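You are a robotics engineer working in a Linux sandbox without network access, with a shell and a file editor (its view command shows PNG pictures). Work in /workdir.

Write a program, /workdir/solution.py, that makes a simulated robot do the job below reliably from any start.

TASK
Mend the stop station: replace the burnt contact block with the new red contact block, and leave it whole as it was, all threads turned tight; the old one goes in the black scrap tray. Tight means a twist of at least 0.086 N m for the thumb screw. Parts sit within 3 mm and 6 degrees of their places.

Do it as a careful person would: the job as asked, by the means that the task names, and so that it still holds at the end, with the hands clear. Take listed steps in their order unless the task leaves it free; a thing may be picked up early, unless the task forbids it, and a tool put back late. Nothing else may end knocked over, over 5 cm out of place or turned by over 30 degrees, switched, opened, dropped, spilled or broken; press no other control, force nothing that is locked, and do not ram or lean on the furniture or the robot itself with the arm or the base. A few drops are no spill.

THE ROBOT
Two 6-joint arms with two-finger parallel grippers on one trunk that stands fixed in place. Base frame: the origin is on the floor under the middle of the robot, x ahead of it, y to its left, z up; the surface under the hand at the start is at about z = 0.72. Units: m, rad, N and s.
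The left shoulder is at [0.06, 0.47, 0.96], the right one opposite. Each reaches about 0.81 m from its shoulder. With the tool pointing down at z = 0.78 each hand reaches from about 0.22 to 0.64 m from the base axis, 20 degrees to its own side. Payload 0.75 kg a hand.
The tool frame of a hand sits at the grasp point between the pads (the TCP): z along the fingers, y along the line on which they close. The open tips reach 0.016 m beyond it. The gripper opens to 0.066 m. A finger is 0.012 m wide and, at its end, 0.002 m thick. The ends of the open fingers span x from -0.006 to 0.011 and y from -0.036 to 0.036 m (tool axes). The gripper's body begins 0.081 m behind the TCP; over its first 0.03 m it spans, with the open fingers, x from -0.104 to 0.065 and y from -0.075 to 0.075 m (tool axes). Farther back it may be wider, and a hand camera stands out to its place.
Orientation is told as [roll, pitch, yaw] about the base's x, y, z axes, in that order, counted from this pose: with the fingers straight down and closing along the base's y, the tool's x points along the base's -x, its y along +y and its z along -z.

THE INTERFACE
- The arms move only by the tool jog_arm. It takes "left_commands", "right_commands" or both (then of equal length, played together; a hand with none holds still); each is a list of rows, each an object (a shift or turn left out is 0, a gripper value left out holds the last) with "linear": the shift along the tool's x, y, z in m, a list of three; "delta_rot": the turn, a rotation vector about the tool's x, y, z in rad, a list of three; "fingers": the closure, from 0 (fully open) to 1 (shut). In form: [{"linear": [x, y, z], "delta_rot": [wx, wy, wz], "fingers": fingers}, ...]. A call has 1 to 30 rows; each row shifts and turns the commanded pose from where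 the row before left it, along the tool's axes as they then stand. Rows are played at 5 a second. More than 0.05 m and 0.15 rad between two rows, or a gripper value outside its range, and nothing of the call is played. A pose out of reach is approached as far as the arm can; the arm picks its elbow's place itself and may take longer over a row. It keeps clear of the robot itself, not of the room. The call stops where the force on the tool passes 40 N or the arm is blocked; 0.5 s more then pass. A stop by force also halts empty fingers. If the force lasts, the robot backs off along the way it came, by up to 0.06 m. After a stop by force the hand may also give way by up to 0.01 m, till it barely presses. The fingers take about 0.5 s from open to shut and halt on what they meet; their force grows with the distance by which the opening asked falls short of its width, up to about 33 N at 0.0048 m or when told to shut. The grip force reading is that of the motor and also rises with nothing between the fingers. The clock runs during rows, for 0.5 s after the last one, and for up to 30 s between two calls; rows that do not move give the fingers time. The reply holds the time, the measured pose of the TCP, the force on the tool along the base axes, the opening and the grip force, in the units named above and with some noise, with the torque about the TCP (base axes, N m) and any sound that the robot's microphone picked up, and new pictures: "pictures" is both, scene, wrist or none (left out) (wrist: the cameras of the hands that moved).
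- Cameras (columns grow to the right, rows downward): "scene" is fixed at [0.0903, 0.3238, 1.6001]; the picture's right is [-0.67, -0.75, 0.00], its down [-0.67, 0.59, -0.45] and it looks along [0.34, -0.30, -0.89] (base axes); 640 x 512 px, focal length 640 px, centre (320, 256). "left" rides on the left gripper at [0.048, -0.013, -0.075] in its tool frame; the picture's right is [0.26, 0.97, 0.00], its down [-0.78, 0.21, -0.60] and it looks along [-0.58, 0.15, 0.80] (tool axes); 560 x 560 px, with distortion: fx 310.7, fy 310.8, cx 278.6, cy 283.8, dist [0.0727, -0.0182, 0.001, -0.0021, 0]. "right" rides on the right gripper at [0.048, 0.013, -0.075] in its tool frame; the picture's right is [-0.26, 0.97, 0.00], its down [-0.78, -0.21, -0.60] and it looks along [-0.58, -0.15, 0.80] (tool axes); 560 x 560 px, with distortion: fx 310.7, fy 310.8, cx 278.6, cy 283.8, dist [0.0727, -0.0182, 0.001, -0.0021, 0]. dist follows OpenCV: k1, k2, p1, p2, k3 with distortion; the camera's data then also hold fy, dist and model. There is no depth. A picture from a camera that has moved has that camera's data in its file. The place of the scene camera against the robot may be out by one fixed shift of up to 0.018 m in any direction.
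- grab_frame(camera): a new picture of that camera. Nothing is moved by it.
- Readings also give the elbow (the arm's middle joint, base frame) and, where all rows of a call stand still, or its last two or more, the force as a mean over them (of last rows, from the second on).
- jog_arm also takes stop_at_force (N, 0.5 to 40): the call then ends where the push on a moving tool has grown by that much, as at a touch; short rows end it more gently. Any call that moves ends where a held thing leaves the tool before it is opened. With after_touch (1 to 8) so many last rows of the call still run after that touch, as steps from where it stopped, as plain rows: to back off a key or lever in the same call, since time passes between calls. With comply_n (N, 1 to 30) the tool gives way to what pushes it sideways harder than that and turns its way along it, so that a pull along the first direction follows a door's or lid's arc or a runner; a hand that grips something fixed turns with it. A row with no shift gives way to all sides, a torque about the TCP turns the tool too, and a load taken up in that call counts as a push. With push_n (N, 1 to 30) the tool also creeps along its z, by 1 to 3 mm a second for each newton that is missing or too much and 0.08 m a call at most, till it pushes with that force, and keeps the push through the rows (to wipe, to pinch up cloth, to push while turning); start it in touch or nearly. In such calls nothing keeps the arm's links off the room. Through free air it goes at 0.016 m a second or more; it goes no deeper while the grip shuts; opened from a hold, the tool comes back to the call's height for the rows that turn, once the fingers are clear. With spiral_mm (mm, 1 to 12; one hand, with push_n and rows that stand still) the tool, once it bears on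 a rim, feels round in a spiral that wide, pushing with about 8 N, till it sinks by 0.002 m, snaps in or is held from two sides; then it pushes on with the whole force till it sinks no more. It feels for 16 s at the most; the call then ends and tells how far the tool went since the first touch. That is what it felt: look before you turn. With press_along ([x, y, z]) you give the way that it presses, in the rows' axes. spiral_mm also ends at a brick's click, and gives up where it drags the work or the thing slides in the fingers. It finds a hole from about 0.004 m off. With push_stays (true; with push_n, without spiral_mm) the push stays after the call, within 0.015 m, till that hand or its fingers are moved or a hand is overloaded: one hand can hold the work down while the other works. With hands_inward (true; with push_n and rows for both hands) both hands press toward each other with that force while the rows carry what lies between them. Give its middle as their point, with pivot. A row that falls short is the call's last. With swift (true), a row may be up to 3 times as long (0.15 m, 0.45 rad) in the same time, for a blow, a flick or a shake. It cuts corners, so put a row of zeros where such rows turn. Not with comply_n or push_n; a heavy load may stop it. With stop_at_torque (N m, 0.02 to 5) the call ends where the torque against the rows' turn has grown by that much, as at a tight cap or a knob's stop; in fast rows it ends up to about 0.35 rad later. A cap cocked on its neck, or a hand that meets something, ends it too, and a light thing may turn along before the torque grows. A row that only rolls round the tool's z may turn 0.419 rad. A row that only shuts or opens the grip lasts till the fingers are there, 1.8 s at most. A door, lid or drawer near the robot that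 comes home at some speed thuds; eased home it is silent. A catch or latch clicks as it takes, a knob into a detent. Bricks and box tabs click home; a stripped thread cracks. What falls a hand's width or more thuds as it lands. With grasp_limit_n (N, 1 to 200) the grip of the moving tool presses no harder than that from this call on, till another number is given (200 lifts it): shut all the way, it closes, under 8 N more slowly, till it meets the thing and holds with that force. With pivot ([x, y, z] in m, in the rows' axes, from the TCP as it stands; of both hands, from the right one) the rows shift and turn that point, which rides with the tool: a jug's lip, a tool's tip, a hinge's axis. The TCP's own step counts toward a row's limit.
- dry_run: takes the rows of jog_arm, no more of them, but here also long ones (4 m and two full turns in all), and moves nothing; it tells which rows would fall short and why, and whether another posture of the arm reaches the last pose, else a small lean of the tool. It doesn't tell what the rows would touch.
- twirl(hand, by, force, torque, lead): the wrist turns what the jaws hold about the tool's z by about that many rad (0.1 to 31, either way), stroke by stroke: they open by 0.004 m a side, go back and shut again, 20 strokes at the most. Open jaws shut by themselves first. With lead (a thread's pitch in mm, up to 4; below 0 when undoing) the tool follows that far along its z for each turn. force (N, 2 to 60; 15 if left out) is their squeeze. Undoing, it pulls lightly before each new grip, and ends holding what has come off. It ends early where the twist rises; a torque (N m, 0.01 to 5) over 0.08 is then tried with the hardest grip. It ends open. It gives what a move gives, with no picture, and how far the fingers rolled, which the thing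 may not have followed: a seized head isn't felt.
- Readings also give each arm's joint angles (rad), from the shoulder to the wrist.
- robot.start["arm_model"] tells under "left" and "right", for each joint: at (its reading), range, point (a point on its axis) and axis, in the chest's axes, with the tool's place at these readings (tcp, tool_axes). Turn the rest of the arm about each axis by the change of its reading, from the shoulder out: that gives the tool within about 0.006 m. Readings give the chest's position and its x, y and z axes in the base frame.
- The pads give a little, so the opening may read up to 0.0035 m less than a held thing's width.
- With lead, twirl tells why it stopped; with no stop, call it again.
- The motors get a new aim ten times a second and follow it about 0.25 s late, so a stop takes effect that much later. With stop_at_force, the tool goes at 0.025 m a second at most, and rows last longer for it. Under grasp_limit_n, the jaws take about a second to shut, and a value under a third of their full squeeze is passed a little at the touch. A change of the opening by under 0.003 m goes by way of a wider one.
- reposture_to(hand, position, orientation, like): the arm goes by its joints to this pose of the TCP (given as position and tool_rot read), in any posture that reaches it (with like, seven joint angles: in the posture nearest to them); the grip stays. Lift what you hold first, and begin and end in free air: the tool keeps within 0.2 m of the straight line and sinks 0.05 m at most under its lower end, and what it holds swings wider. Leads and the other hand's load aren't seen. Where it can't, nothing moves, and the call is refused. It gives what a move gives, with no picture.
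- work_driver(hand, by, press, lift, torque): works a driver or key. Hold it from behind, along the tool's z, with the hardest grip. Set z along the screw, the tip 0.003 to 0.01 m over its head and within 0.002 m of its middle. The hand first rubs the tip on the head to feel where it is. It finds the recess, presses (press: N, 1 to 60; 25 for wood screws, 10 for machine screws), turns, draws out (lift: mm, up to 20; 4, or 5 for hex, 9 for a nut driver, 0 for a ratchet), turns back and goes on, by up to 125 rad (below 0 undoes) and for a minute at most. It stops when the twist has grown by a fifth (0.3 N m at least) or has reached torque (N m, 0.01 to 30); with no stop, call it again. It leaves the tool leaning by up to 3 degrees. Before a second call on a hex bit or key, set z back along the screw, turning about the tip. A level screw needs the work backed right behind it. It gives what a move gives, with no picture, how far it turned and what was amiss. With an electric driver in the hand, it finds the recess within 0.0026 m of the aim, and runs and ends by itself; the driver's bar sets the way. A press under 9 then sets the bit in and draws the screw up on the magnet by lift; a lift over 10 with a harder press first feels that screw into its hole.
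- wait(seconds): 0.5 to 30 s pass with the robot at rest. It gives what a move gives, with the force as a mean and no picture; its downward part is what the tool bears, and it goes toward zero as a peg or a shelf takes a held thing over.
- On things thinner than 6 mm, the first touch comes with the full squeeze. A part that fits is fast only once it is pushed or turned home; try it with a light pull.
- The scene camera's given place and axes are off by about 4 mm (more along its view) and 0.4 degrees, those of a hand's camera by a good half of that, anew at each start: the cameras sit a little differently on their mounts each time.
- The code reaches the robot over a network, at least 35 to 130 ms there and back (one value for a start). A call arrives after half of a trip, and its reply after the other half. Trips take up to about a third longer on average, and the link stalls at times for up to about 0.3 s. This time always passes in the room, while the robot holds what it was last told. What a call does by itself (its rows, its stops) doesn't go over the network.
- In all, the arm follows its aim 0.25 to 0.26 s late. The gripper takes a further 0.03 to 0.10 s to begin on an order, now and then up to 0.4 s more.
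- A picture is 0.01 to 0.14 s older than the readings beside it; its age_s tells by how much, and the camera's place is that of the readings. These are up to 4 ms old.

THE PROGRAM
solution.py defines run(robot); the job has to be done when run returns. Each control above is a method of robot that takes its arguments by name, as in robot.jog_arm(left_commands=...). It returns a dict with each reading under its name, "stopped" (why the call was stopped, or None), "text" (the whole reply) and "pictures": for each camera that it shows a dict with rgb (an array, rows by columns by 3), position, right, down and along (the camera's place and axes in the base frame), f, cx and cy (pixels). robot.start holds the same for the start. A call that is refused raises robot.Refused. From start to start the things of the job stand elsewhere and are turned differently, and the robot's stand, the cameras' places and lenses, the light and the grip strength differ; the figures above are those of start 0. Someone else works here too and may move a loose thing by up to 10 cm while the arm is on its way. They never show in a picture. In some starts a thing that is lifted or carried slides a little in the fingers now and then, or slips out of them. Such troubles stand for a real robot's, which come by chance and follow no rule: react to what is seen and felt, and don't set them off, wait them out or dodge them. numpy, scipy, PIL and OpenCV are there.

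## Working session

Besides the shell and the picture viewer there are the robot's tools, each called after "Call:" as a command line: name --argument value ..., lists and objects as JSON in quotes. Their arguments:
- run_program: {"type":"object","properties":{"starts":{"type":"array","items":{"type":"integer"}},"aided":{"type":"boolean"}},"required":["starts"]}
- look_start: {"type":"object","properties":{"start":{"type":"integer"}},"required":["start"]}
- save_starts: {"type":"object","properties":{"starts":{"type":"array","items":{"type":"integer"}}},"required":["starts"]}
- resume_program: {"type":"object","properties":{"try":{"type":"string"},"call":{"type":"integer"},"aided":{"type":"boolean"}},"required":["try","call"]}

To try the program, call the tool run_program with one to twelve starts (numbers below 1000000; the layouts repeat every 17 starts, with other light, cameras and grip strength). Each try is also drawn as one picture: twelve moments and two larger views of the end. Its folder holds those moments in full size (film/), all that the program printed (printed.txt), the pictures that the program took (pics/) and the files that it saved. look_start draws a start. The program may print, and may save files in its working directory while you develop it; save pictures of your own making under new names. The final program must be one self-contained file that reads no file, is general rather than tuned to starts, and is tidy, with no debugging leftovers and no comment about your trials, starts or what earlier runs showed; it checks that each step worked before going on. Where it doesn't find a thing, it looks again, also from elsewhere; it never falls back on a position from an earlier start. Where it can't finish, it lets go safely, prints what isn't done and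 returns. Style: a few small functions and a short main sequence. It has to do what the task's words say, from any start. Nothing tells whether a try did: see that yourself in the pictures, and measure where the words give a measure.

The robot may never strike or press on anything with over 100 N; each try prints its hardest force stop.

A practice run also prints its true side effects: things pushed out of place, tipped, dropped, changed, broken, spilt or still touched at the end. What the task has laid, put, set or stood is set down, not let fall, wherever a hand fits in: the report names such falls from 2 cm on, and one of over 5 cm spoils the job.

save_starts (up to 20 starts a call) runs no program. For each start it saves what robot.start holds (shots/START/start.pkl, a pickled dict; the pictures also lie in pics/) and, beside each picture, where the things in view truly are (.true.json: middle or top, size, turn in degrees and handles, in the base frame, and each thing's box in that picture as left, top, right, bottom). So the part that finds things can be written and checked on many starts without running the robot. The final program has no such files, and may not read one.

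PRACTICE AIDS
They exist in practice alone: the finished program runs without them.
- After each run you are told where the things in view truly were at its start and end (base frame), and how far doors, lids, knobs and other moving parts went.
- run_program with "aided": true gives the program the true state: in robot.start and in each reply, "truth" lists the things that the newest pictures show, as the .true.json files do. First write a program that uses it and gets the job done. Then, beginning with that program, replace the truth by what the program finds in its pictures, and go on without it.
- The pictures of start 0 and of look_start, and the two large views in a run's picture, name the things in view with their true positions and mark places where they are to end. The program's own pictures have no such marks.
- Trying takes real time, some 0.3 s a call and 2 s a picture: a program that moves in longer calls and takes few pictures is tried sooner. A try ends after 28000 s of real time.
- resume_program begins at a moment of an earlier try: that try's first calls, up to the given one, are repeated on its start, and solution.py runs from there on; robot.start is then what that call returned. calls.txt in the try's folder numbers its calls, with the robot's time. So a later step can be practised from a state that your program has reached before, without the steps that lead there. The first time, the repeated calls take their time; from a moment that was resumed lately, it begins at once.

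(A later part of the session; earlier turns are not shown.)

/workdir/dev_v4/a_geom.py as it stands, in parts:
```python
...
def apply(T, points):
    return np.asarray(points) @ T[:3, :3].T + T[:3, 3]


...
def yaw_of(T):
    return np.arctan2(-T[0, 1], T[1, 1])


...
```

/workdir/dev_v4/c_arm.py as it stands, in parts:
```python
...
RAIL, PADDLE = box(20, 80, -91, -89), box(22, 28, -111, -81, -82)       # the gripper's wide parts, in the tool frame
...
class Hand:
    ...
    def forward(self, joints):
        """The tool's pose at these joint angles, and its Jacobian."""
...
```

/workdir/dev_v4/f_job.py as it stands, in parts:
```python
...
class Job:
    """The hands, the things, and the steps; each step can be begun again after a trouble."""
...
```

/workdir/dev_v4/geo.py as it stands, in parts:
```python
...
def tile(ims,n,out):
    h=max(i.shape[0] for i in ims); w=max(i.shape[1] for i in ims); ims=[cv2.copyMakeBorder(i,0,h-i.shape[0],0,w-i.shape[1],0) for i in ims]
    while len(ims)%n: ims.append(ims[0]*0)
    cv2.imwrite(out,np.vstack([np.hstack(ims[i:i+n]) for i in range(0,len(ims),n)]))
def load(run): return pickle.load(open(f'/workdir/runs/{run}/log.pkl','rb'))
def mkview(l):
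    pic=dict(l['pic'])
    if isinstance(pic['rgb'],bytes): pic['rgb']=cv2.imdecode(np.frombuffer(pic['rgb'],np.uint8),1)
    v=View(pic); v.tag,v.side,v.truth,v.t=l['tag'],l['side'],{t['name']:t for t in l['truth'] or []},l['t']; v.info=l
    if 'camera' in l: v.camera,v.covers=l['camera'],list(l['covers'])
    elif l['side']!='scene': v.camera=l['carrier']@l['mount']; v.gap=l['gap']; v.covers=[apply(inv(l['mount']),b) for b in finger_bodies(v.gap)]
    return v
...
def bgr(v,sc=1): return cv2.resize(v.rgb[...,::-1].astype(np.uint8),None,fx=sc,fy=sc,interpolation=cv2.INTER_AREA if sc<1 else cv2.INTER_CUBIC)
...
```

Call:
run_program --starts '[358,359,360,362,364,365,366,367,370,371,372,363]'

```text
start 358: the program ran to its end; ended at 1780 s after 998 calls; force stops 0; side effects: none; picture: runs/047_start358/film.png
truly, at the start (base frame, m): stop station base middle [0.351, 0.075, 0.741], turned -73.0 degrees; stop station lid middle [0.353, 0.066, 0.764], turned -73.0 degrees; red contact block middle [0.461, 0.065, 0.735], turned -133.0 degrees; red button head middle [0.339, 0.114, 0.789], turned -73.0 degrees; green button head middle [0.353, 0.066, 0.784], turned -73.0 degrees; blue button head middle [0.368, 0.018, 0.784], turned -73.0 degrees; thumb screw middle [0.301, 0.15, 0.762], turned -73.0 degrees; thumb screw middle [0.351, 0.165, 0.762], turned -73.0 degrees; thumb screw middle [0.355, -0.032, 0.762], turned -73.0 degrees; thumb screw middle [0.405, -0.018, 0.762], turned -73.0 degrees; black scrap tray top [0.41, -0.149, 0.724], turned -157.0 degrees; screw stand middle [0.42, 0.245, 0.744], turned -90.0 degrees; black scrap tray middle [0.41, -0.149, 0.732], turned -157.0 degrees; flash button middle [0.592, -0.04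, 0.772], slid to -0.0 (shut 0.0, open 0.004); test button middle [0.592, 0.01, 0.772], slid to -0.0 (shut 0.0, open 0.004); circuit board middle [0.58, 0.18, 0.729], turned -86.0 degrees
truly, at the end (base frame, m): stop station base middle [0.338, 0.069, 0.741], turned -81.0 degrees; stop station lid middle [0.339, 0.06, 0.764], turned -81.0 degrees; red button head middle [0.331, 0.109, 0.789], turned -81.0 degrees; green button head middle [0.339, 0.06, 0.784], turned -81.0 degrees; blue button head middle [0.348, 0.011, 0.784], turned -81.0 degrees; thumb screw middle [0.299, 0.15, 0.762], turned -126.0 degrees; thumb screw middle [0.35, 0.158, 0.762], turned -143.0 degrees; thumb screw middle [0.329, -0.038, 0.762], turned -119.0 degrees; thumb screw middle [0.38, -0.029, 0.762], turned -123.0 degrees; burnt contact block middle [0.41, -0.149, 0.739], turned 133.0 degrees; black scrap tray top [0.41, -0.149, 0.724], turned -157.0 degrees; screw stand middle [0.42, 0.245, 0.744], turned -90.0 degrees; small white cup middle [0.58, 0.4, 0.759], turned -90.0 degrees; water bottle middle [0.68, 0.56, 0.826], turned -70.0 degrees
truly, parts that move: flash button slides from 0 (shut) to 4 (open) mm: -0 at the start, -0 to -0 on the way, -0 at the end; test button slides from 0 (shut) to 4 (open) mm: -0 at the start, -0 to -0 on the way, -0 at the end; tester lid clamp turns from 0 (shut) to 90 (open) degrees: 90 at the start, 90 to 90 on the way, 90 at the end; tester lid turns from 0 (shut) to 100 (open) degrees: -0 at the start, -0 to -0 on the way, -0 at the end; sprung pin bed slides from 0 (shut) to 1 (open) mm: -0 at the start, -0 to -0 on the way, -0 at the end
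Trouble: the left hand was stopped in row 6 (left hand): the held thing left the tool; the commanded pose is now the measured one
Trouble: the left hand was stopped in row 6 (left hand): the held thing left the tool; the commanded pose is now the measured one
Trouble: the plate is not where it was
Done.

start 359: the program ran to its end; ended at 1750 s after 1023 calls; force stops 0; side effects: none; picture: runs/047_start359/film.png
truly, at the start (base frame, m): stop station base middle [0.38, 0.043, 0.741], turned -125.0 degrees; stop station lid middle [0.375, 0.035, 0.764], turned -125.0 degrees; red contact block middle [0.322, -0.141, 0.735], turned 130.0 degrees; red button head middle [0.403, 0.077, 0.789], turned -125.0 degrees; green button head middle [0.375, 0.035, 0.784], turned -125.0 degrees; blue button head middle [0.347, -0.006, 0.784], turned -125.0 degrees; thumb screw middle [0.408, 0.128, 0.762], turned -125.0 degrees; thumb screw middle [0.45, 0.099, 0.762], turned -125.0 degrees; thumb screw middle [0.3, -0.028, 0.762], turned -125.0 degrees; thumb screw middle [0.342, -0.058, 0.762], turned -125.0 degrees; black scrap tray top [0.437, -0.164, 0.724], turned 101.0 degrees; black scrap tray middle [0.437, -0.164, 0.732], turned 101.0 degrees; flash button middle [0.592, -0.09, 0.772], slid to -0.0 (shut 0.0, open 0.004); test button middle [0.592, -0.04, 0.772], slid to -0.0 (shut 0.0, open 0.004); screw stand middle [0.42, 0.195, 0.744], turned -90.0 degrees; tester lid clamp middle [0.671, -0.218, 0.817], turned to 90.0 degrees (shut 0.0, open 90.0)
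truly, at the end (base frame, m): stop station base middle [0.362, 0.047, 0.741], turned -126.0 degrees; stop station lid middle [0.356, 0.04, 0.764], turned -126.0 degrees; red button head middle [0.386, 0.08, 0.789], turned -126.0 degrees; green button head middle [0.356, 0.04, 0.784], turned -126.0 degrees; blue button head middle [0.327, -0.001, 0.784], turned -126.0 degrees; thumb screw middle [0.392, 0.131, 0.762], turned -174.0 degrees; thumb screw middle [0.434, 0.101, 0.762], turned -174.0 degrees; thumb screw middle [0.279, -0.022, 0.762], turned -169.0 degrees; thumb screw middle [0.321, -0.052, 0.762], turned -167.0 degrees; burnt contact block middle [0.437, -0.164, 0.739], turned 128.0 degrees; black scrap tray top [0.437, -0.164, 0.724], turned 101.0 degrees; screw stand middle [0.42, 0.195, 0.744], turned -90.0 degrees
truly, parts that move: flash button slides from 0 (shut) to 4 (open) mm: -0 at the start, -0 to -0 on the way, -0 at the end; test button slides from 0 (shut) to 4 (open) mm: -0 at the start, -0 to -0 on the way, -0 at the end; tester lid clamp turns from 0 (shut) to 90 (open) degrees: 90 at the start, 90 to 90 on the way, 90 at the end; tester lid turns from 0 (shut) to 100 (open) degrees: -0 at the start, -0 to -0 on the way, -0 at the end; sprung pin bed slides from 0 (shut) to 1 (open) mm: -0 at the start, -0 to -0 on the way, -0 at the end
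Done.

start 360: the program ran to its end; ended at 1907 s after 1106 calls; force stops 0; side effects: none; picture: runs/047_start360/film.png
truly, at the start (base frame, m): stop station base middle [0.457, 0.13, 0.741], turned -63.0 degrees; stop station lid middle [0.461, 0.122, 0.764], turned -63.0 degrees; red contact block middle [0.332, 0.207, 0.735], turned -136.0 degrees; red button head middle [0.439, 0.167, 0.789], turned -63.0 degrees; green button head middle [0.461, 0.122, 0.784], turned -63.0 degrees; blue button head middle [0.484, 0.078, 0.784], turned -63.0 degrees; thumb screw middle [0.395, 0.195, 0.762], turned -63.0 degrees; thumb screw middle [0.442, 0.219, 0.762], turned -63.0 degrees; thumb screw middle [0.481, 0.026, 0.762], turned -63.0 degrees; thumb screw middle [0.527, 0.049, 0.762], turned -63.0 degrees; black scrap tray top [0.498, -0.066, 0.724], turned -101.0 degrees; screw stand middle [0.47, 0.295, 0.744], turned -90.0 degrees; black scrap tray middle [0.498, -0.066, 0.732], turned -101.0 degrees; flash button middle [0.642, 0.01, 0.772], slid to -0.0 (shut 0.0, open 0.004); circuit board middle [0.63, 0.23, 0.729], turned -86.0 degrees; test button middle [0.642, 0.06, 0.772], slid to -0.0 (shut 0.0, open 0.004)
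truly, at the end (base frame, m): stop station base middle [0.456, 0.13, 0.741], turned -63.0 degrees; stop station lid middle [0.46, 0.122, 0.764], turned -63.0 degrees; red button head middle [0.437, 0.167, 0.789], turned -63.0 degrees; green button head middle [0.46, 0.122, 0.784], turned -63.0 degrees; blue button head middle [0.482, 0.077, 0.784], turned -63.0 degrees; thumb screw middle [0.394, 0.195, 0.762], turned -109.0 degrees; thumb screw middle [0.44, 0.219, 0.762], turned -109.0 degrees; thumb screw middle [0.48, 0.026, 0.762], turned -121.0 degrees; thumb screw middle [0.526, 0.049, 0.762], turned -106.0 degrees; burnt contact block middle [0.499, -0.067, 0.739], turned 133.0 degrees; black scrap tray top [0.501, -0.064, 0.724], turned -101.0 degrees; screw stand middle [0.47, 0.295, 0.744], turned -90.0 degrees; small white cup middle [0.63, 0.45, 0.759], turned -90.0 degrees
truly, parts that move: flash button slides from 0 (shut) to 4 (open) mm: -0 at the start, -0 to -0 on the way, -0 at the end; test button slides from 0 (shut) to 4 (open) mm: -0 at the start, -0 to -0 on the way, -0 at the end; tester lid clamp turns from 0 (shut) to 90 (open) degrees: 90 at the start, 90 to 90 on the way, 90 at the end; tester lid turns from 0 (shut) to 100 (open) degrees: -0 at the start, -0 to -0 on the way, -0 at the end; sprung pin bed slides from 0 (shut) to 1 (open) mm: -0 at the start, -0 to -0 on the way, -0 at the end
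Done.

start 362: the program ran to its end; ended at 1587 s after 934 calls; force stops 1, the hardest at 44 N; side effects: none; picture: runs/047_start362/film.png
truly, at the start (base frame, m): stop station base middle [0.329, 0.149, 0.741], turned -91.0 degrees; stop station lid middle [0.329, 0.14, 0.764], turned -91.0 degrees; red contact block middle [0.262, 0.083, 0.735], turned 16.0 degrees; red button head middle [0.33, 0.19, 0.789], turned -91.0 degrees; green button head middle [0.329, 0.14, 0.784], turned -91.0 degrees; blue button head middle [0.328, 0.09, 0.784], turned -91.0 degrees; thumb screw middle [0.305, 0.236, 0.762], turned -91.0 degrees; thumb screw middle [0.357, 0.235, 0.762], turned -91.0 degrees; thumb screw middle [0.301, 0.046, 0.762], turned -91.0 degrees; thumb screw middle [0.353, 0.045, 0.762], turned -91.0 degrees; black scrap tray top [0.453, 0.026, 0.724], turned 56.0 degrees; screw stand middle [0.42, 0.395, 0.744], turned -90.0 degrees; circuit board middle [0.58, 0.33, 0.729], turned -86.0 degrees; small white cup middle [0.58, 0.55, 0.759], turned -90.0 degrees; battery pack middle [0.62, 0.45, 0.731], turned -80.0 degrees; test button middle [0.592, 0.16, 0.772], slid to -0.0 (shut 0.0, open 0.004)
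truly, at the end (base frame, m): stop station base middle [0.314, 0.161, 0.741], turned -95.0 degrees; stop station lid middle [0.313, 0.152, 0.764], turned -95.0 degrees; red button head middle [0.317, 0.202, 0.789], turned -95.0 degrees; green button head middle [0.313, 0.152, 0.784], turned -95.0 degrees; blue button head middle [0.309, 0.102, 0.784], turned -95.0 degrees; thumb screw middle [0.295, 0.249, 0.762], turned -156.0 degrees; thumb screw middle [0.347, 0.244, 0.762], turned -141.0 degrees; thumb screw middle [0.279, 0.059, 0.762], turned -145.0 degrees; thumb screw middle [0.331, 0.055, 0.762], turned -135.0 degrees; burnt contact block middle [0.452, 0.024, 0.739], turned -137.0 degrees; black scrap tray top [0.455, 0.024, 0.724], turned 56.0 degrees; screw stand middle [0.42, 0.395, 0.744], turned -90.0 degrees; small white cup middle [0.58, 0.55, 0.759], turned -90.0 degrees; battery pack middle [0.62, 0.45, 0.731], turned -80.0 degrees; circuit board middle [0.58, 0.33, 0.729], turned -86.0 degrees
truly, parts that move: test button slides from 0 (shut) to 4 (open) mm: -0 at the start, -0 to -0 on the way, -0 at the end; flash button slides from 0 (shut) to 4 (open) mm: -0 at the start, -0 to -0 on the way, -0 at the end; tester lid clamp turns from 0 (shut) to 90 (open) degrees: 90 at the start, 90 to 90 on the way, 90 at the end; tester lid turns from 0 (shut) to 100 (open) degrees: -0 at the start, -0 to -0 on the way, -0 at the end
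Trouble: the left hand was stopped in row 1 (left hand): the force on the tool passed its limit at 44 N (the readings are from after the stop); the commanded pose is now the measured one
Done.

start 364: the program ran to its end; ended at 1680 s after 965 calls; force stops 0; side effects: none; picture: runs/047_start364/film.png
truly, at the start (base frame, m): stop station base middle [0.32, 0.157, 0.741], turned -87.0 degrees; stop station lid middle [0.321, 0.148, 0.764], turned -87.0 degrees; red contact block middle [0.3, -0.071, 0.735], turned -13.0 degrees; red button head middle [0.318, 0.198, 0.789], turned -87.0 degrees; green button head middle [0.321, 0.148, 0.784], turned -87.0 degrees; blue button head middle [0.324, 0.098, 0.784], turned -87.0 degrees; thumb screw middle [0.289, 0.241, 0.762], turned -87.0 degrees; thumb screw middle [0.341, 0.244, 0.762], turned -87.0 degrees; thumb screw middle [0.301, 0.052, 0.762], turned -87.0 degrees; thumb screw middle [0.352, 0.055, 0.762], turned -87.0 degrees; black scrap tray top [0.454, 0.105, 0.724], turned -31.0 degrees; screw stand middle [0.42, 0.345, 0.744], turned -90.0 degrees; black scrap tray middle [0.454, 0.105, 0.732], turned -31.0 degrees; small white cup middle [0.58, 0.5, 0.759], turned -90.0 degrees; flash button middle [0.592, 0.06, 0.772], slid to -0.0 (shut 0.0, open 0.004); test button middle [0.592, 0.11, 0.772], slid to -0.0 (shut 0.0, open 0.004)
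truly, at the end (base frame, m): stop station base middle [0.32, 0.159, 0.741], turned -86.0 degrees; stop station lid middle [0.32, 0.15, 0.764], turned -86.0 degrees; red button head middle [0.317, 0.2, 0.789], turned -86.0 degrees; green button head middle [0.32, 0.15, 0.784], turned -86.0 degrees; blue button head middle [0.324, 0.1, 0.784], turned -86.0 degrees; thumb screw middle [0.288, 0.243, 0.762], turned -126.0 degrees; thumb screw middle [0.34, 0.246, 0.762], turned -130.0 degrees; thumb screw middle [0.3, 0.053, 0.762], turned -133.0 degrees; thumb screw middle [0.352, 0.056, 0.762], turned -132.0 degrees; burnt contact block middle [0.456, 0.103, 0.739], turned -132.0 degrees; black scrap tray top [0.455, 0.105, 0.724], turned -31.0 degrees; screw stand middle [0.42, 0.345, 0.744], turned -90.0 degrees; small white cup middle [0.58, 0.5, 0.759], turned -90.0 degrees; battery pack middle [0.62, 0.4, 0.731], turned -80.0 degrees; circuit board middle [0.58, 0.28, 0.729], turned -86.0 degrees
truly, parts that move: flash button slides from 0 (shut) to 4 (open) mm: -0 at the start, -0 to -0 on the way, -0 at the end; test button slides from 0 (shut) to 4 (open) mm: -0 at the start, -0 to -0 on the way, -0 at the end; tester lid clamp turns from 0 (shut) to 90 (open) degrees: 90 at the start, 90 to 90 on the way, 90 at the end
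Done.

start 365: the program ran to its end; ended at 1860 s after 1037 calls; force stops 0; side effects: none; picture: runs/047_start365/film.png
truly, at the start (base frame, m): stop station base middle [0.465, 0.118, 0.741], turned -109.0 degrees; stop station lid middle [0.462, 0.109, 0.764], turned -109.0 degrees; red contact block middle [0.346, -0.083, 0.735], turned 132.0 degrees; red button head middle [0.479, 0.157, 0.789], turned -109.0 degrees; green button head middle [0.462, 0.109, 0.784], turned -109.0 degrees; blue button head middle [0.446, 0.062, 0.784], turned -109.0 degrees; thumb screw middle [0.469, 0.208, 0.762], turned -109.0 degrees; thumb screw middle [0.518, 0.191, 0.762], turned -109.0 degrees; thumb screw middle [0.406, 0.028, 0.762], turned -109.0 degrees; thumb screw middle [0.455, 0.011, 0.762], turned -109.0 degrees; black scrap tray top [0.464, -0.085, 0.724], turned -74.0 degrees; screw stand middle [0.47, 0.295, 0.744], turned -90.0 degrees; black scrap tray middle [0.464, -0.085, 0.732], turned -74.0 degrees; circuit board middle [0.63, 0.23, 0.729], turned -86.0 degrees; test button middle [0.642, 0.06, 0.772], slid to -0.0 (shut 0.0, open 0.004); flash button middle [0.642, 0.01, 0.772], slid to -0.0 (shut 0.0, open 0.004)
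truly, at the end (base frame, m): stop station base middle [0.467, 0.118, 0.741], turned -109.0 degrees; stop station lid middle [0.464, 0.109, 0.764], turned -109.0 degrees; red button head middle [0.481, 0.156, 0.789], turned -109.0 degrees; green button head middle [0.464, 0.109, 0.784], turned -109.0 degrees; blue button head middle [0.448, 0.062, 0.784], turned -109.0 degrees; thumb screw middle [0.471, 0.208, 0.762], turned -152.0 degrees; thumb screw middle [0.521, 0.19, 0.762], turned -149.0 degrees; thumb screw middle [0.408, 0.028, 0.762], turned -151.0 degrees; thumb screw middle [0.457, 0.011, 0.762], turned -145.0 degrees; burnt contact block middle [0.467, -0.081, 0.739], turned 134.0 degrees; black scrap tray top [0.464, -0.085, 0.724], turned -74.0 degrees; screw stand middle [0.47, 0.295, 0.744], turned -90.0 degrees
truly, parts that move: test button slides from 0 (shut) to 4 (open) mm: -0 at the start, -0 to -0 on the way, -0 at the end; flash button slides from 0 (shut) to 4 (open) mm: -0 at the start, -0 to -0 on the way, -0 at the end; tester lid clamp turns from 0 (shut) to 90 (open) degrees: 90 at the start, 90 to 90 on the way, 90 at the end; tester lid turns from 0 (shut) to 100 (open) degrees: -0 at the start, -0 to -0 on the way, -0 at the end
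Done.

start 366: the program ran to its end; ended at 1705 s after 934 calls; force stops 0; side effects: none; picture: runs/047_start366/film.png
truly, at the start (base frame, m): stop station base middle [0.336, 0.003, 0.741], turned -93.0 degrees; stop station lid middle [0.335, -0.006, 0.764], turned -93.0 degrees; red contact block middle [0.417, -0.086, 0.735], turned -169.0 degrees; red button head middle [0.338, 0.044, 0.789], turned -93.0 degrees; green button head middle [0.335, -0.006, 0.784], turned -93.0 degrees; blue button head middle [0.333, -0.056, 0.784], turned -93.0 degrees; thumb screw middle [0.314, 0.09, 0.762], turned -93.0 degrees; thumb screw middle [0.366, 0.088, 0.762], turned -93.0 degrees; thumb screw middle [0.304, -0.099, 0.762], turned -93.0 degrees; thumb screw middle [0.356, -0.102, 0.762], turned -93.0 degrees; black scrap tray top [0.428, -0.186, 0.724], turned -88.0 degrees; black scrap tray middle [0.428, -0.186, 0.732], turned -88.0 degrees; screw stand middle [0.37, 0.195, 0.744], turned -90.0 degrees; tester lid clamp middle [0.621, -0.218, 0.817], turned to 90.0 degrees (shut 0.0, open 90.0); flash button middle [0.542, -0.09, 0.772], slid to -0.0 (shut 0.0, open 0.004); test button middle [0.542, -0.04, 0.772], slid to -0.0 (shut 0.0, open 0.004)
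truly, at the end (base frame, m): stop station base middle [0.32, 0.005, 0.741], turned -96.0 degrees; stop station lid middle [0.319, -0.004, 0.764], turned -96.0 degrees; red button head middle [0.324, 0.046, 0.789], turned -96.0 degrees; green button head middle [0.319, -0.004, 0.784], turned -96.0 degrees; blue button head middle [0.314, -0.053, 0.784], turned -96.0 degrees; thumb screw middle [0.303, 0.094, 0.762], turned -142.0 degrees; thumb screw middle [0.355, 0.088, 0.762], turned -141.0 degrees; thumb screw middle [0.283, -0.095, 0.762], turned -134.0 degrees; thumb screw middle [0.335, -0.101, 0.762], turned -143.0 degrees; burnt contact block middle [0.429, -0.184, 0.739], turned 127.0 degrees; black scrap tray top [0.428, -0.186, 0.724], turned -88.0 degrees; screw stand middle [0.37, 0.195, 0.744], turned -90.0 degrees; black scrap tray middle [0.428, -0.186, 0.732], turned -88.0 degrees; battery pack middle [0.57, 0.25, 0.731], turned -80.0 degrees; green cup nest middle [0.705, -0.615, 0.857], turned -90.0 degrees
truly, parts that move: tester lid clamp turns from 0 (shut) to 90 (open) degrees: 90 at the start, 90 to 90 on the way, 90 at the end; flash button slides from 0 (shut) to 4 (open) mm: -0 at the start, -0 to -0 on the way, -0 at the end; test button slides from 0 (shut) to 4 (open) mm: -0 at the start, -0 to -0 on the way, -0 at the end; tester lid turns from 0 (shut) to 100 (open) degrees: -0 at the start, -0 to -0 on the way, -0 at the end; sprung pin bed slides from 0 (shut) to 1 (open) mm: -0 at the start, -0 to -0 on the way, -0 at the end
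Done.

start 367: the program ran to its end; ended at 1967 s after 1131 calls; force stops 0; side effects: none; picture: runs/047_start367/film.png
truly, at the start (base frame, m): stop station base middle [0.393, 0.01, 0.741], turned -71.0 degrees; stop station lid middle [0.396, 0.001, 0.764], turned -71.0 degrees; red contact block middle [0.259, -0.221, 0.735], turned 104.0 degrees; red button head middle [0.38, 0.048, 0.789], turned -71.0 degrees; green button head middle [0.396, 0.001, 0.784], turned -71.0 degrees; blue button head middle [0.412, -0.046, 0.784], turned -71.0 degrees; thumb screw middle [0.341, 0.083, 0.762], turned -71.0 degrees; thumb screw middle [0.39, 0.099, 0.762], turned -71.0 degrees; thumb screw middle [0.402, -0.097, 0.762], turned -71.0 degrees; thumb screw middle [0.451, -0.081, 0.762], turned -71.0 degrees; black scrap tray top [0.405, -0.192, 0.724], turned -104.0 degrees; screw stand middle [0.37, 0.195, 0.744], turned -90.0 degrees; black scrap tray middle [0.405, -0.192, 0.732], turned -104.0 degrees; circuit board middle [0.53, 0.13, 0.729], turned -86.0 degrees; test button middle [0.542, -0.04, 0.772], slid to -0.0 (shut 0.0, open 0.004); tester lid clamp middle [0.621, -0.218, 0.817], turned to 90.0 degrees (shut 0.0, open 90.0)
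truly, at the end (base frame, m): stop station base middle [0.393, 0.009, 0.741], turned -72.0 degrees; stop station lid middle [0.395, 0.001, 0.764], turned -72.0 degrees; red button head middle [0.38, 0.048, 0.789], turned -72.0 degrees; green button head middle [0.395, 0.001, 0.784], turned -72.0 degrees; blue button head middle [0.411, -0.047, 0.784], turned -72.0 degrees; thumb screw middle [0.341, 0.083, 0.762], turned -105.0 degrees; thumb screw middle [0.39, 0.099, 0.762], turned -119.0 degrees; thumb screw middle [0.4, -0.097, 0.762], turned -117.0 degrees; thumb screw middle [0.45, -0.081, 0.762], turned -172.0 degrees; burnt contact block middle [0.406, -0.19, 0.739], turned 129.0 degrees; black scrap tray top [0.405, -0.192, 0.724], turned -104.0 degrees; small white cup middle [0.53, 0.35, 0.759], turned -90.0 degrees; screw stand middle [0.37, 0.195, 0.744], turned -90.0 degrees; black scrap tray middle [0.405, -0.192, 0.732], turned -104.0 degrees; tester lid clamp middle [0.621, -0.218, 0.817], turned to 90.0 degrees (shut 0.0, open 90.0); green cup nest middle [0.705, -0.615, 0.857], turned -90.0 degrees
truly, parts that move: test button slides from 0 (shut) to 4 (open) mm: -0 at the start, -0 to -0 on the way, -0 at the end; tester lid clamp turns from 0 (shut) to 90 (open) degrees: 90 at the start, 90 to 90 on the way, 90 at the end; flash button slides from 0 (shut) to 4 (open) mm: -0 at the start, -0 to -0 on the way, -0 at the end; tester lid turns from 0 (shut) to 100 (open) degrees: -0 at the start, -0 to -0 on the way, -0 at the end
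Done.

start 370: the program ran to its end; ended at 1653 s after 951 calls; force stops 0; side effects: none; picture: runs/047_start370/film.png
truly, at the start (base frame, m): stop station base middle [0.387, 0.124, 0.741], turned -93.0 degrees; stop station lid middle [0.386, 0.115, 0.764], turned -93.0 degrees; red contact block middle [0.47, 0.155, 0.735], turned 115.0 degrees; red button head middle [0.389, 0.165, 0.789], turned -93.0 degrees; green button head middle [0.386, 0.115, 0.784], turned -93.0 degrees; blue button head middle [0.384, 0.065, 0.784], turned -93.0 degrees; thumb screw middle [0.366, 0.211, 0.762], turned -93.0 degrees; thumb screw middle [0.418, 0.208, 0.762], turned -93.0 degrees; thumb screw middle [0.355, 0.022, 0.762], turned -93.0 degrees; thumb screw middle [0.407, 0.019, 0.762], turned -93.0 degrees; black scrap tray top [0.512, -0.026, 0.724], turned -50.0 degrees; screw stand middle [0.47, 0.345, 0.744], turned -90.0 degrees; circuit board middle [0.63, 0.28, 0.729], turned -86.0 degrees; black scrap tray middle [0.512, -0.026, 0.732], turned -50.0 degrees; small white cup middle [0.63, 0.5, 0.759], turned -90.0 degrees; battery pack middle [0.67, 0.4, 0.731], turned -80.0 degrees
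truly, at the end (base frame, m): stop station base middle [0.376, 0.127, 0.741], turned -94.0 degrees; stop station lid middle [0.375, 0.118, 0.764], turned -94.0 degrees; red button head middle [0.379, 0.168, 0.789], turned -94.0 degrees; green button head middle [0.375, 0.118, 0.784], turned -94.0 degrees; blue button head middle [0.371, 0.068, 0.784], turned -94.0 degrees; thumb screw middle [0.356, 0.215, 0.762], turned -122.0 degrees; thumb screw middle [0.408, 0.211, 0.762], turned -122.0 degrees; thumb screw middle [0.342, 0.026, 0.762], turned -141.0 degrees; thumb screw middle [0.393, 0.022, 0.762], turned -137.0 degrees; burnt contact block middle [0.51, -0.031, 0.739], turned 134.0 degrees; black scrap tray top [0.512, -0.026, 0.724], turned -50.0 degrees; screw stand middle [0.47, 0.345, 0.744], turned -90.0 degrees; small white cup middle [0.63, 0.5, 0.759], turned -90.0 degrees
truly, parts that move: flash button slides from 0 (shut) to 4 (open) mm: -0 at the start, -0 to -0 on the way, -0 at the end; test button slides from 0 (shut) to 4 (open) mm: -0 at the start, -0 to -0 on the way, -0 at the end; tester lid clamp turns from 0 (shut) to 90 (open) degrees: 90 at the start, 90 to 90 on the way, 90 at the end; tester lid turns from 0 (shut) to 100 (open) degrees: -0 at the start, -0 to -0 on the way, -0 at the end; sprung pin bed slides from 0 (shut) to 1 (open) mm: -0 at the start, -0 to -0 on the way, -0 at the end
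Done.

start 371: the program ran to its end; ended at 1763 s after 962 calls; force stops 0; side effects: none; picture: runs/047_start371/film.png
truly, at the start (base frame, m): stop station base middle [0.364, 0.076, 0.741], turned -91.0 degrees; stop station lid middle [0.364, 0.067, 0.764], turned -91.0 degrees; red contact block middle [0.492, 0.199, 0.735], turned 73.0 degrees; red button head middle [0.364, 0.117, 0.789], turned -91.0 degrees; green button head middle [0.364, 0.067, 0.784], turned -91.0 degrees; blue button head middle [0.363, 0.017, 0.784], turned -91.0 degrees; thumb screw middle [0.339, 0.163, 0.762], turned -91.0 degrees; thumb screw middle [0.391, 0.162, 0.762], turned -91.0 degrees; thumb screw middle [0.336, -0.027, 0.762], turned -91.0 degrees; thumb screw middle [0.388, -0.028, 0.762], turned -91.0 degrees; black scrap tray top [0.488, -0.048, 0.724], turned -124.0 degrees; black scrap tray middle [0.488, -0.048, 0.732], turned -124.0 degrees; screw stand middle [0.47, 0.295, 0.744], turned -90.0 degrees; flash button middle [0.642, 0.01, 0.772], slid to -0.0 (shut 0.0, open 0.004); test button middle [0.642, 0.06, 0.772], slid to -0.0 (shut 0.0, open 0.004); tester lid clamp middle [0.721, -0.118, 0.817], turned to 90.0 degrees (shut 0.0, open 90.0)
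truly, at the end (base frame, m): stop station base middle [0.348, 0.076, 0.741], turned -98.0 degrees; stop station lid middle [0.346, 0.067, 0.764], turned -98.0 degrees; red button head middle [0.353, 0.117, 0.789], turned -98.0 degrees; green button head middle [0.346, 0.067, 0.784], turned -98.0 degrees; blue button head middle [0.339, 0.018, 0.784], turned -98.0 degrees; thumb screw middle [0.334, 0.165, 0.762], turned -145.0 degrees; thumb screw middle [0.385, 0.158, 0.762], turned -143.0 degrees; thumb screw middle [0.307, -0.023, 0.762], turned 166.0 degrees; thumb screw middle [0.359, -0.03, 0.762], turned -125.0 degrees; burnt contact block middle [0.488, -0.048, 0.739], turned 135.0 degrees; black scrap tray top [0.49, -0.045, 0.724], turned -124.0 degrees; screw stand middle [0.47, 0.295, 0.744], turned -90.0 degrees; small white cup middle [0.63, 0.45, 0.759], turned -90.0 degrees
truly, parts that move: flash button slides from 0 (shut) to 4 (open) mm: -0 at the start, -0 to -0 on the way, -0 at the end; test button slides from 0 (shut) to 4 (open) mm: -0 at the start, -0 to -0 on the way, -0 at the end; tester lid clamp turns from 0 (shut) to 90 (open) degrees: 90 at the start, 90 to 90 on the way, 90 at the end; tester lid turns from 0 (shut) to 100 (open) degrees: -0 at the start, -0 to -0 on the way, -0 at the end; sprung pin bed slides from 0 (shut) to 1 (open) mm: -0 at the start, -0 to -0 on the way, -0 at the end
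Done.

start 372: the program ran to its end; ended at 1617 s after 955 calls; force stops 0; side effects: none; picture: runs/047_start372/film.png
truly, at the start (base frame, m): stop station base middle [0.39, 0.136, 0.741], turned -108.0 degrees; stop station lid middle [0.387, 0.127, 0.764], turned -108.0 degrees; red contact block middle [0.352, 0.322, 0.735], turned -75.0 degrees; red button head middle [0.402, 0.175, 0.789], turned -108.0 degrees; green button head middle [0.387, 0.127, 0.784], turned -108.0 degrees; blue button head middle [0.372, 0.08, 0.784], turned -108.0 degrees; thumb screw middle [0.392, 0.226, 0.762], turned -108.0 degrees; thumb screw middle [0.441, 0.21, 0.762], turned -108.0 degrees; thumb screw middle [0.333, 0.045, 0.762], turned -108.0 degrees; thumb screw middle [0.382, 0.029, 0.762], turned -108.0 degrees; black scrap tray top [0.53, 0.039, 0.724], turned -112.0 degrees; screw stand middle [0.47, 0.345, 0.744], turned -90.0 degrees; black scrap tray middle [0.53, 0.039, 0.732], turned -112.0 degrees; circuit board middle [0.63, 0.28, 0.729], turned -86.0 degrees; test button middle [0.642, 0.11, 0.772], slid to -0.0 (shut 0.0, open 0.004)
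truly, at the end (base frame, m): stop station base middle [0.394, 0.133, 0.741], turned -107.0 degrees; stop station lid middle [0.391, 0.124, 0.764], turned -107.0 degrees; red button head middle [0.406, 0.172, 0.789], turned -107.0 degrees; green button head middle [0.391, 0.124, 0.784], turned -107.0 degrees; blue button head middle [0.376, 0.076, 0.784], turned -107.0 degrees; thumb screw middle [0.394, 0.223, 0.762], turned -153.0 degrees; thumb screw middle [0.444, 0.207, 0.762], turned -167.0 degrees; thumb screw middle [0.338, 0.041, 0.762], turned -154.0 degrees; thumb screw middle [0.388, 0.026, 0.762], turned -154.0 degrees; burnt contact block middle [0.526, 0.041, 0.739], turned -135.0 degrees; black scrap tray top [0.533, 0.037, 0.724], turned -112.0 degrees; screw stand middle [0.47, 0.345, 0.744], turned -90.0 degrees; small white cup middle [0.63, 0.5, 0.759], turned -90.0 degrees
truly, parts that move: test button slides from 0 (shut) to 4 (open) mm: -0 at the start, -0 to -0 on the way, -0 at the end; flash button slides from 0 (shut) to 4 (open) mm: -0 at the start, -0 to -0 on the way, -0 at the end; tester lid clamp turns from 0 (shut) to 90 (open) degrees: 90 at the start, 90 to 90 on the way, 90 at the end
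Done.

start 363: the program ran to its end; ended at 1643 s after 940 calls; force stops 0; side effects: none; picture: runs/047_start363/film.png
truly, at the start (base frame, m): stop station base middle [0.46, 0.212, 0.741], turned -127.0 degrees; stop station lid middle [0.455, 0.205, 0.764], turned -127.0 degrees; red contact block middle [0.384, 0.063, 0.735], turned 34.0 degrees; red button head middle [0.485, 0.245, 0.789], turned -127.0 degrees; green button head middle [0.455, 0.205, 0.784], turned -127.0 degrees; blue button head middle [0.424, 0.165, 0.784], turned -127.0 degrees; thumb screw middle [0.492, 0.296, 0.762], turned -127.0 degrees; thumb screw middle [0.533, 0.265, 0.762], turned -127.0 degrees; thumb screw middle [0.376, 0.145, 0.762], turned -127.0 degrees; thumb screw middle [0.418, 0.114, 0.762], turned -127.0 degrees; black scrap tray top [0.515, 0.029, 0.724], turned -94.0 degrees; screw stand middle [0.47, 0.395, 0.744], turned -90.0 degrees; black scrap tray middle [0.515, 0.029, 0.732], turned -94.0 degrees; circuit board middle [0.63, 0.33, 0.729], turned -86.0 degrees; small white cup middle [0.63, 0.55, 0.759], turned -90.0 degrees; battery pack middle [0.67, 0.45, 0.731], turned -80.0 degrees
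truly, at the end (base frame, m): stop station base middle [0.463, 0.212, 0.741], turned -127.0 degrees; stop station lid middle [0.457, 0.205, 0.764], turned -127.0 degrees; red button head middle [0.488, 0.244, 0.789], turned -127.0 degrees; green button head middle [0.457, 0.205, 0.784], turned -127.0 degrees; blue button head middle [0.427, 0.165, 0.784], turned -127.0 degrees; thumb screw middle [0.494, 0.296, 0.762], turned -175.0 degrees; thumb screw middle [0.536, 0.265, 0.762], turned -173.0 degrees; thumb screw middle [0.379, 0.145, 0.762], turned -175.0 degrees; thumb screw middle [0.421, 0.113, 0.762], turned -167.0 degrees; burnt contact block middle [0.515, 0.03, 0.739], turned -133.0 degrees; black scrap tray top [0.517, 0.027, 0.724], turned -94.0 degrees; screw stand middle [0.47, 0.395, 0.744], turned -90.0 degrees; small white cup middle [0.63, 0.55, 0.759], turned -90.0 degrees
truly, parts that move: flash button slides from 0 (shut) to 4 (open) mm: -0 at the start, -0 to -0 on the way, -0 at the end; test button slides from 0 (shut) to 4 (open) mm: -0 at the start, -0 to -0 on the way, -0 at the end; tester lid clamp turns from 0 (shut) to 90 (open) degrees: 90 at the start, 90 to 90 on the way, 90 at the end; tester lid turns from 0 (shut) to 100 (open) degrees: -0 at the start, -0 to -0 on the way, -0 at the end
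Done.
```

```bash
cd /workdir; for s in 358 362; do echo == $s; grep -n -B8 -A10 "TROUBLE" runs/047_start$s/log.txt | grep -v "stroke\|twist" | cut -c1-170; done; for r in runs/047_*; do echo $r $(awk '/STEP/{if(l)printf "[%s] ",l; l=""} /pull_tight/{l=l" "$3}' $r/log.txt); done
```

```text
== 358
193- 959.0     move [ 0.1  0.2 -0.4  0.1  0.1  0.3] [-3.6, 5.3, 5.0]
194- 961.6   press left 10 [ 0.1 -0.2 -0.1  0.  -0.1 -0. ] [-5.9, 8.0, 13.8] z 4.0
195- 964.6 STEP 14 fit_plate [] real 901 cpu 32
196- 972.6   look 89 l plate 1.00 [-0.3  0.2 -0.2  0.2  0.2 -0. ] at [0.376 0.476 0.685] 13 
197- 974.7   look 90 l plate 1.00 [ 0.1  0.   0.  -0.1 -0.1 -0.1] at [0.376 0.476 0.685] 13 
198- 980.5   look 91 l plate 0.90 [-0.3  0.1 -0.2  0.2  0.3  0.2] at [0.376 0.476 0.685] 13 
199- 981.9   grasp left plate gap 55.2 off [ 1.3 -0.1  0.9  0.  -0.2 -0.1] lean 0
200- 985.9     ! left  stopped in row 6 (left hand): the held thing left the tool; the commanded pose is now the measured one
201: 985.9 TROUBLE the left hand was stopped in row 6 (left hand): the held thing left the tool; the commanded pose is now the measured one | gaps (0.0219, 0.0228)
202- 997.3   spot 92 plate 1.0 (array([0.376, 0.477, 0.686]), 13) 
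203- 997.3   spot 92 plate 1.0 (array([0.376, 0.477, 0.686]), 13) 
204-1004.1   look 93 l plate 1.00 [-1.3  0.4 -0.7 -0.6 -0.3  0. ] at [0.375 0.477 0.685] 13 
205-1006.2   look 94 l plate 1.00 [ 0.   0.1  0.1 -0.  -0.1  0.1] at [0.375 0.477 0.685] 14 
206-1011.1   look 95 l plate 0.93 [-0.6  0.2 -0.2  0.3  0.3  0. ] at [0.374 0.478 0.685] 14 
207-1012.4   grasp left plate gap 55.2 off [ 0.2  0.2  0.  -0.2 -0.3  0.2] lean 0
208-1016.5     ! left  stopped in row 6 (left hand): the held thing left the tool; the commanded pose is now the measured one
209:1016.5 TROUBLE the left hand was stopped in row 6 (left hand): the held thing left the tool; the commanded pose is now the measured one | gaps (0.0255, 0.0228)
210-1028.3   spot 96 plate 1.0 (array([0.372, 0.476, 0.686]), 15) 
211-1028.3   spot 96 plate 1.0 (array([0.372, 0.476, 0.686]), 15) 
212-1035.3   spot 97 plate 0  
213-1035.3   spot 97 plate 0  
214:1035.3 TROUBLE the plate is not where it was | gaps (0.0661, 0.0228)
215-1035.3   look 97 l plate 0.21 [0. 0. 0. 0. 0. 0.] at [0.372 0.476 0.686] 15 
216-1047.1   spot 98 plate 1.0 (array([0.46 , 0.467, 0.685]), 15) 
217-1047.1   spot 98 plate 1.0 (array([0.46 , 0.467, 0.685]), 15) 
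218-1055.9   look 99 l plate 1.00 [-1.6  0.  -0.1 -0.6 -0.2  0.1] at [0.459 0.467 0.685] 15 
219-1059.8   look 100 l plate 1.00 [-0.1  0.1  0.3 -0.  -0.  -0.1] at [0.458 0.467 0.685] 15 
220-1068.2   look 101 l plate 0.92 [ 0.1  0.  -0.4  0.2  0.2  0.1] at [0.459 0.467 0.685] 15 
221-1069.5   grasp left plate gap 55.2 off [ 0.4  1.6 -0.1 -0.5 -0.4  0.1] lean 0
222-1074.3   held 102 l plate 0.90 kept gap 55.2 
223-1084.4   held 103 l plate 1.00 [ 0.8 -0.4 -0.7  0.3  0.3  0.1] gap 55.2 
224-1084.4   look 103 l base 1.00 [-0.3 -0.5 -0.2  0.1  0.1  0.1] at [0.34  0.067 0.72 ] -76 
== 362
162- 740.6   held 75 l burnt block 0.92 kept gap 12.9 
163- 740.6   look 75 l tray 0.84 [ 0.3  0.1  0.7 -0.  -0.   0.1] at [0.467 0.023 0.719] 56 
164- 749.6   press left 4 [ 1.5 -1.7  0.3 -0.4 -0.4  0. ] [-7.7, 8.4, 6.9] z 8.0
165- 754.8   rust_in 552 view 76
166- 754.8 STEP 13 fit_new [] real 787 cpu 31
167- 762.3   look 77 l new block 1.00 [ 1.1  0.6 -0.2  0.  -0.   0.1] at [0.275 0.08  0.72 ] 16 
168- 764.6   look 78 l new block 0.89 [ 0.3  0.3 -0.5 -0.   0.  -0. ] at [0.275 0.081 0.719] 16 
169- 769.8     ! left  stopped in row 1 (left hand): the force on the tool passed its limit at 44 N (the readings are from after the 
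170: 769.8 TROUBLE the left hand was stopped in row 1 (left hand): the force on the tool passed its limit at 44 N (the readings are from after the stop); the commanded po
171- 779.8   look 79 l new block 1.00 [-0.4 -0.3  0.2  0.  -0.  -0. ] at [0.275 0.08  0.719] 16 
172- 782.2   look 80 l new block 0.90 [ 0.3  0.2 -0.2 -0.   0.  -0.2] at [0.275 0.08  0.719] 16 
173- 789.5   look 81 l new block 0.86 [ 0.3 -0.3 -0.2  0.   0.  -0.3] at [0.275 0.08  0.719] 16 
174- 790.6   grasp left new block gap 13.1 off [-1.6 -1.7 -2.4 -0.6  0.2 -1.1] lean 20
175- 796.0   held 82 l new block 0.98 [-1.  -0.9  0.1 -0.4  0.5  0.1] gap 13.1 
176- 801.8   held 83 l new block 0.90 kept gap 13.1 
177- 801.8   look 83 l base 0.96 [0.6 0.9 0.2 0.  0.7 1.2] at [0.333 0.146 0.721] -91 
178- 804.6   held 84 l new block 0.96 kept gap 13.1 
179- 804.6   look 84 l base 0.97 [ 0.3  0.4  0.  -0.  -0.1  0.1] at [0.333 0.146 0.721] -91 
180- 807.1   held 85 l new block 0.84 kept gap 13.1 
runs/047_start358 [ 0.222 0.143] [ 0.162 0.065] [ 0.150 0.122] [ 0.107 0.092]
runs/047_start359 [ 0.102 0.102] [ 0.085 0.107] [ 0.037 0.082 0.090 0.092] [ 0.102 0.118]
runs/047_start360 [ 0.100 0.005] [ 0.127 0.105] [ 0.078 0.127] [ 0.085 0.057 0.075 0.140]
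runs/047_start362 [ 0.085 0.090] [ 0.183 0.253] [ 0.077 0.027 0.015 0.045 0.153 0.147] [ 0.118 0.163]
runs/047_start363 [ 0.102 0.207] [ 0.097 0.073] [ 0.133 0.015] [ 0.095 0.098]
runs/047_start364 [ 0.052 0.043 0.148 0.123] [ 0.127 0.110] [ 0.138 0.160] [ 0.085 0.107]
runs/047_start365 [ 0.110 0.167] [ 0.223 0.123] [ 0.067 0.127] [ 0.178 0.063]
runs/047_start366 [ 0.083 0.013 0.057 0.152] [ 0.155 0.150] [ 0.158 0.193] [ 0.182 0.093]
runs/047_start367 [ 0.070 0.250] [ 0.043 0.078 0.013 -0.023 0.172 0.130] [ 0.083 0.102] [ 0.100 0.013]
runs/047_start370 [ 0.113 0.082] [ 0.043 0.145] [ 0.100 0.090] [ 0.055 0.148]
runs/047_start371 [ -0.020 0.117] [ 0.090 0.068] [ 0.098 0.102] [ 0.155 0.062]
runs/047_start372 [ 0.138 -0.003] [ 0.118 0.058] [ 0.107 0.087] [ 0.158 0.173]
```

```bash
cd /workdir; export OMP_NUM_THREADS=1; cat > tmp/t2.py <<'E'
exec(open('/workdir/dev/geo.py').read())
d=load('047_start362'); V=[mkview(l) for l in d['views'][77:83]]
tile([bgr(v,0.75) for v in V],3,'/workdir/tmp/a.png')
class R: pass
r=R(); r.start=d['start']; job=Job(r); h=job.left
for l in d['views'][77:83]:
    T=h.forward(l['joints']+l['offsets'])[0]; Tr=h.forward(l['joints'])[0]
    print(l['t'],l['joints'],T[:3,3],T[:3,2],'yaw %.0f'%np.degrees(yaw_of(T)))
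    for nm,b in (('rail',RAIL),('paddle',PADDLE)):
        p=apply(T,b); q=apply(Tr,b); print('   ',nm,p.min(0),p.max(0),'read',q.min(0))
print(np.degrees(l['offsets']), h.limits)
E
python3 tmp/t2.py; awk '$2>764 && $2<792' runs/047_start362/calls.txt
```

```text
762.3 [ 1.1316  0.8551  1.2098 -0.1466  1.5589 -0.1581] [0.2745 0.0776 0.7946] [-0.1169  0.4089 -0.9051] yaw -74
    rail [0.203  0.0009 0.8666] [0.367  0.0806 0.8855] read [0.1958 0.0074 0.8586]
    paddle [ 0.272  -0.066   0.8237] [ 0.3403 -0.      0.8696] read [ 0.2639 -0.0616  0.8143]
764.6 [ 1.1288  0.9066  1.213  -0.1478  1.5054 -0.1552] [0.2755 0.0788 0.7666] [-0.1177  0.4097 -0.9046] yaw -74
    rail [0.2041 0.002  0.8385] [0.3681 0.0818 0.8574] read [0.1968 0.0089 0.8307]
    paddle [ 0.2731 -0.0648  0.7955] [0.3415 0.0012 0.8414] read [ 0.2647 -0.0602  0.7863]
779.8 [ 1.1224  0.7912  1.3123 -0.1324  1.4282 -0.1611] [0.2758 0.0773 0.7939] [-0.0954  0.3255 -0.9407] yaw -74
    rail [0.2023 0.0072 0.8708] [0.3666 0.0888 0.8863] read [0.1951 0.014  0.8626]
    paddle [ 0.2725 -0.0606  0.8348] [0.3407 0.0046 0.878 ] read [ 0.2638 -0.0567  0.8248]
782.2 [ 1.1226  0.8395  1.3175 -0.1343  1.375  -0.1554] [0.2758 0.0777 0.7677] [-0.0943  0.3261 -0.9406] yaw -74
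    rail [0.2021 0.0075 0.8446] [0.3665 0.0893 0.8602] read [0.1949 0.0147 0.8365]
    paddle [ 0.2725 -0.0602  0.8086] [0.3407 0.005  0.8518] read [ 0.2635 -0.0561  0.7987]
789.5 [ 1.1283  0.8851  1.3125 -0.1388  1.3352 -0.1678] [0.2742 0.0768 0.7456] [-0.0895  0.3288 -0.9401] yaw -75
    rail [0.2    0.0079 0.8223] [0.3645 0.0865 0.838 ] read [0.1927 0.0155 0.8147]
    paddle [ 0.2691 -0.0614  0.7863] [0.3366 0.003  0.8295] read [ 0.2598 -0.0569  0.7765]
796.0 [ 1.1301  0.7366  1.3157 -0.1358  1.4867 -0.1994] [0.2718 0.0794 0.8216] [-0.0925  0.3341 -0.938 ] yaw -76
    rail [0.1979 0.0115 0.8973] [0.3623 0.0871 0.9147] read [0.1912 0.018  0.8907]
    paddle [ 0.2654 -0.0592  0.8612] [0.3323 0.0043 0.9052] read [ 0.2573 -0.0552  0.8517]
[-1.4884 -0.4006 -0.4405  3.867  -1.9541 -0.4309] [[-3.0043  3.0043]
 [-1.7901  1.1967]
 [ 0.2849  2.8567]
 [-1.6     1.6   ]
 [ 0.25    2.1491]
 [-3.0043  3.0043]]
389 764.6 s jog_arm
390 766.1 s jog_arm
391 767.0 s jog_arm
392 768.0 s jog_arm
393 768.8 s jog_arm
394 769.8 s jog_arm
395 771.4 s jog_arm
396 772.4 s jog_arm
397 774.2 s jog_arm
398 775.6 s jog_arm
399 776.5 s jog_arm
400 777.5 s jog_arm
401 778.8 s jog_arm
402 779.8 s jog_arm
403 781.2 s jog_arm
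404 782.2 s jog_arm
405 783.7 s jog_arm
406 784.5 s jog_arm
407 785.3 s jog_arm
408 786.1 s jog_arm
409 786.9 s jog_arm
410 787.7 s jog_arm
411 788.5 s jog_arm
412 789.5 s jog_arm
413 790.6 s jog_arm
```

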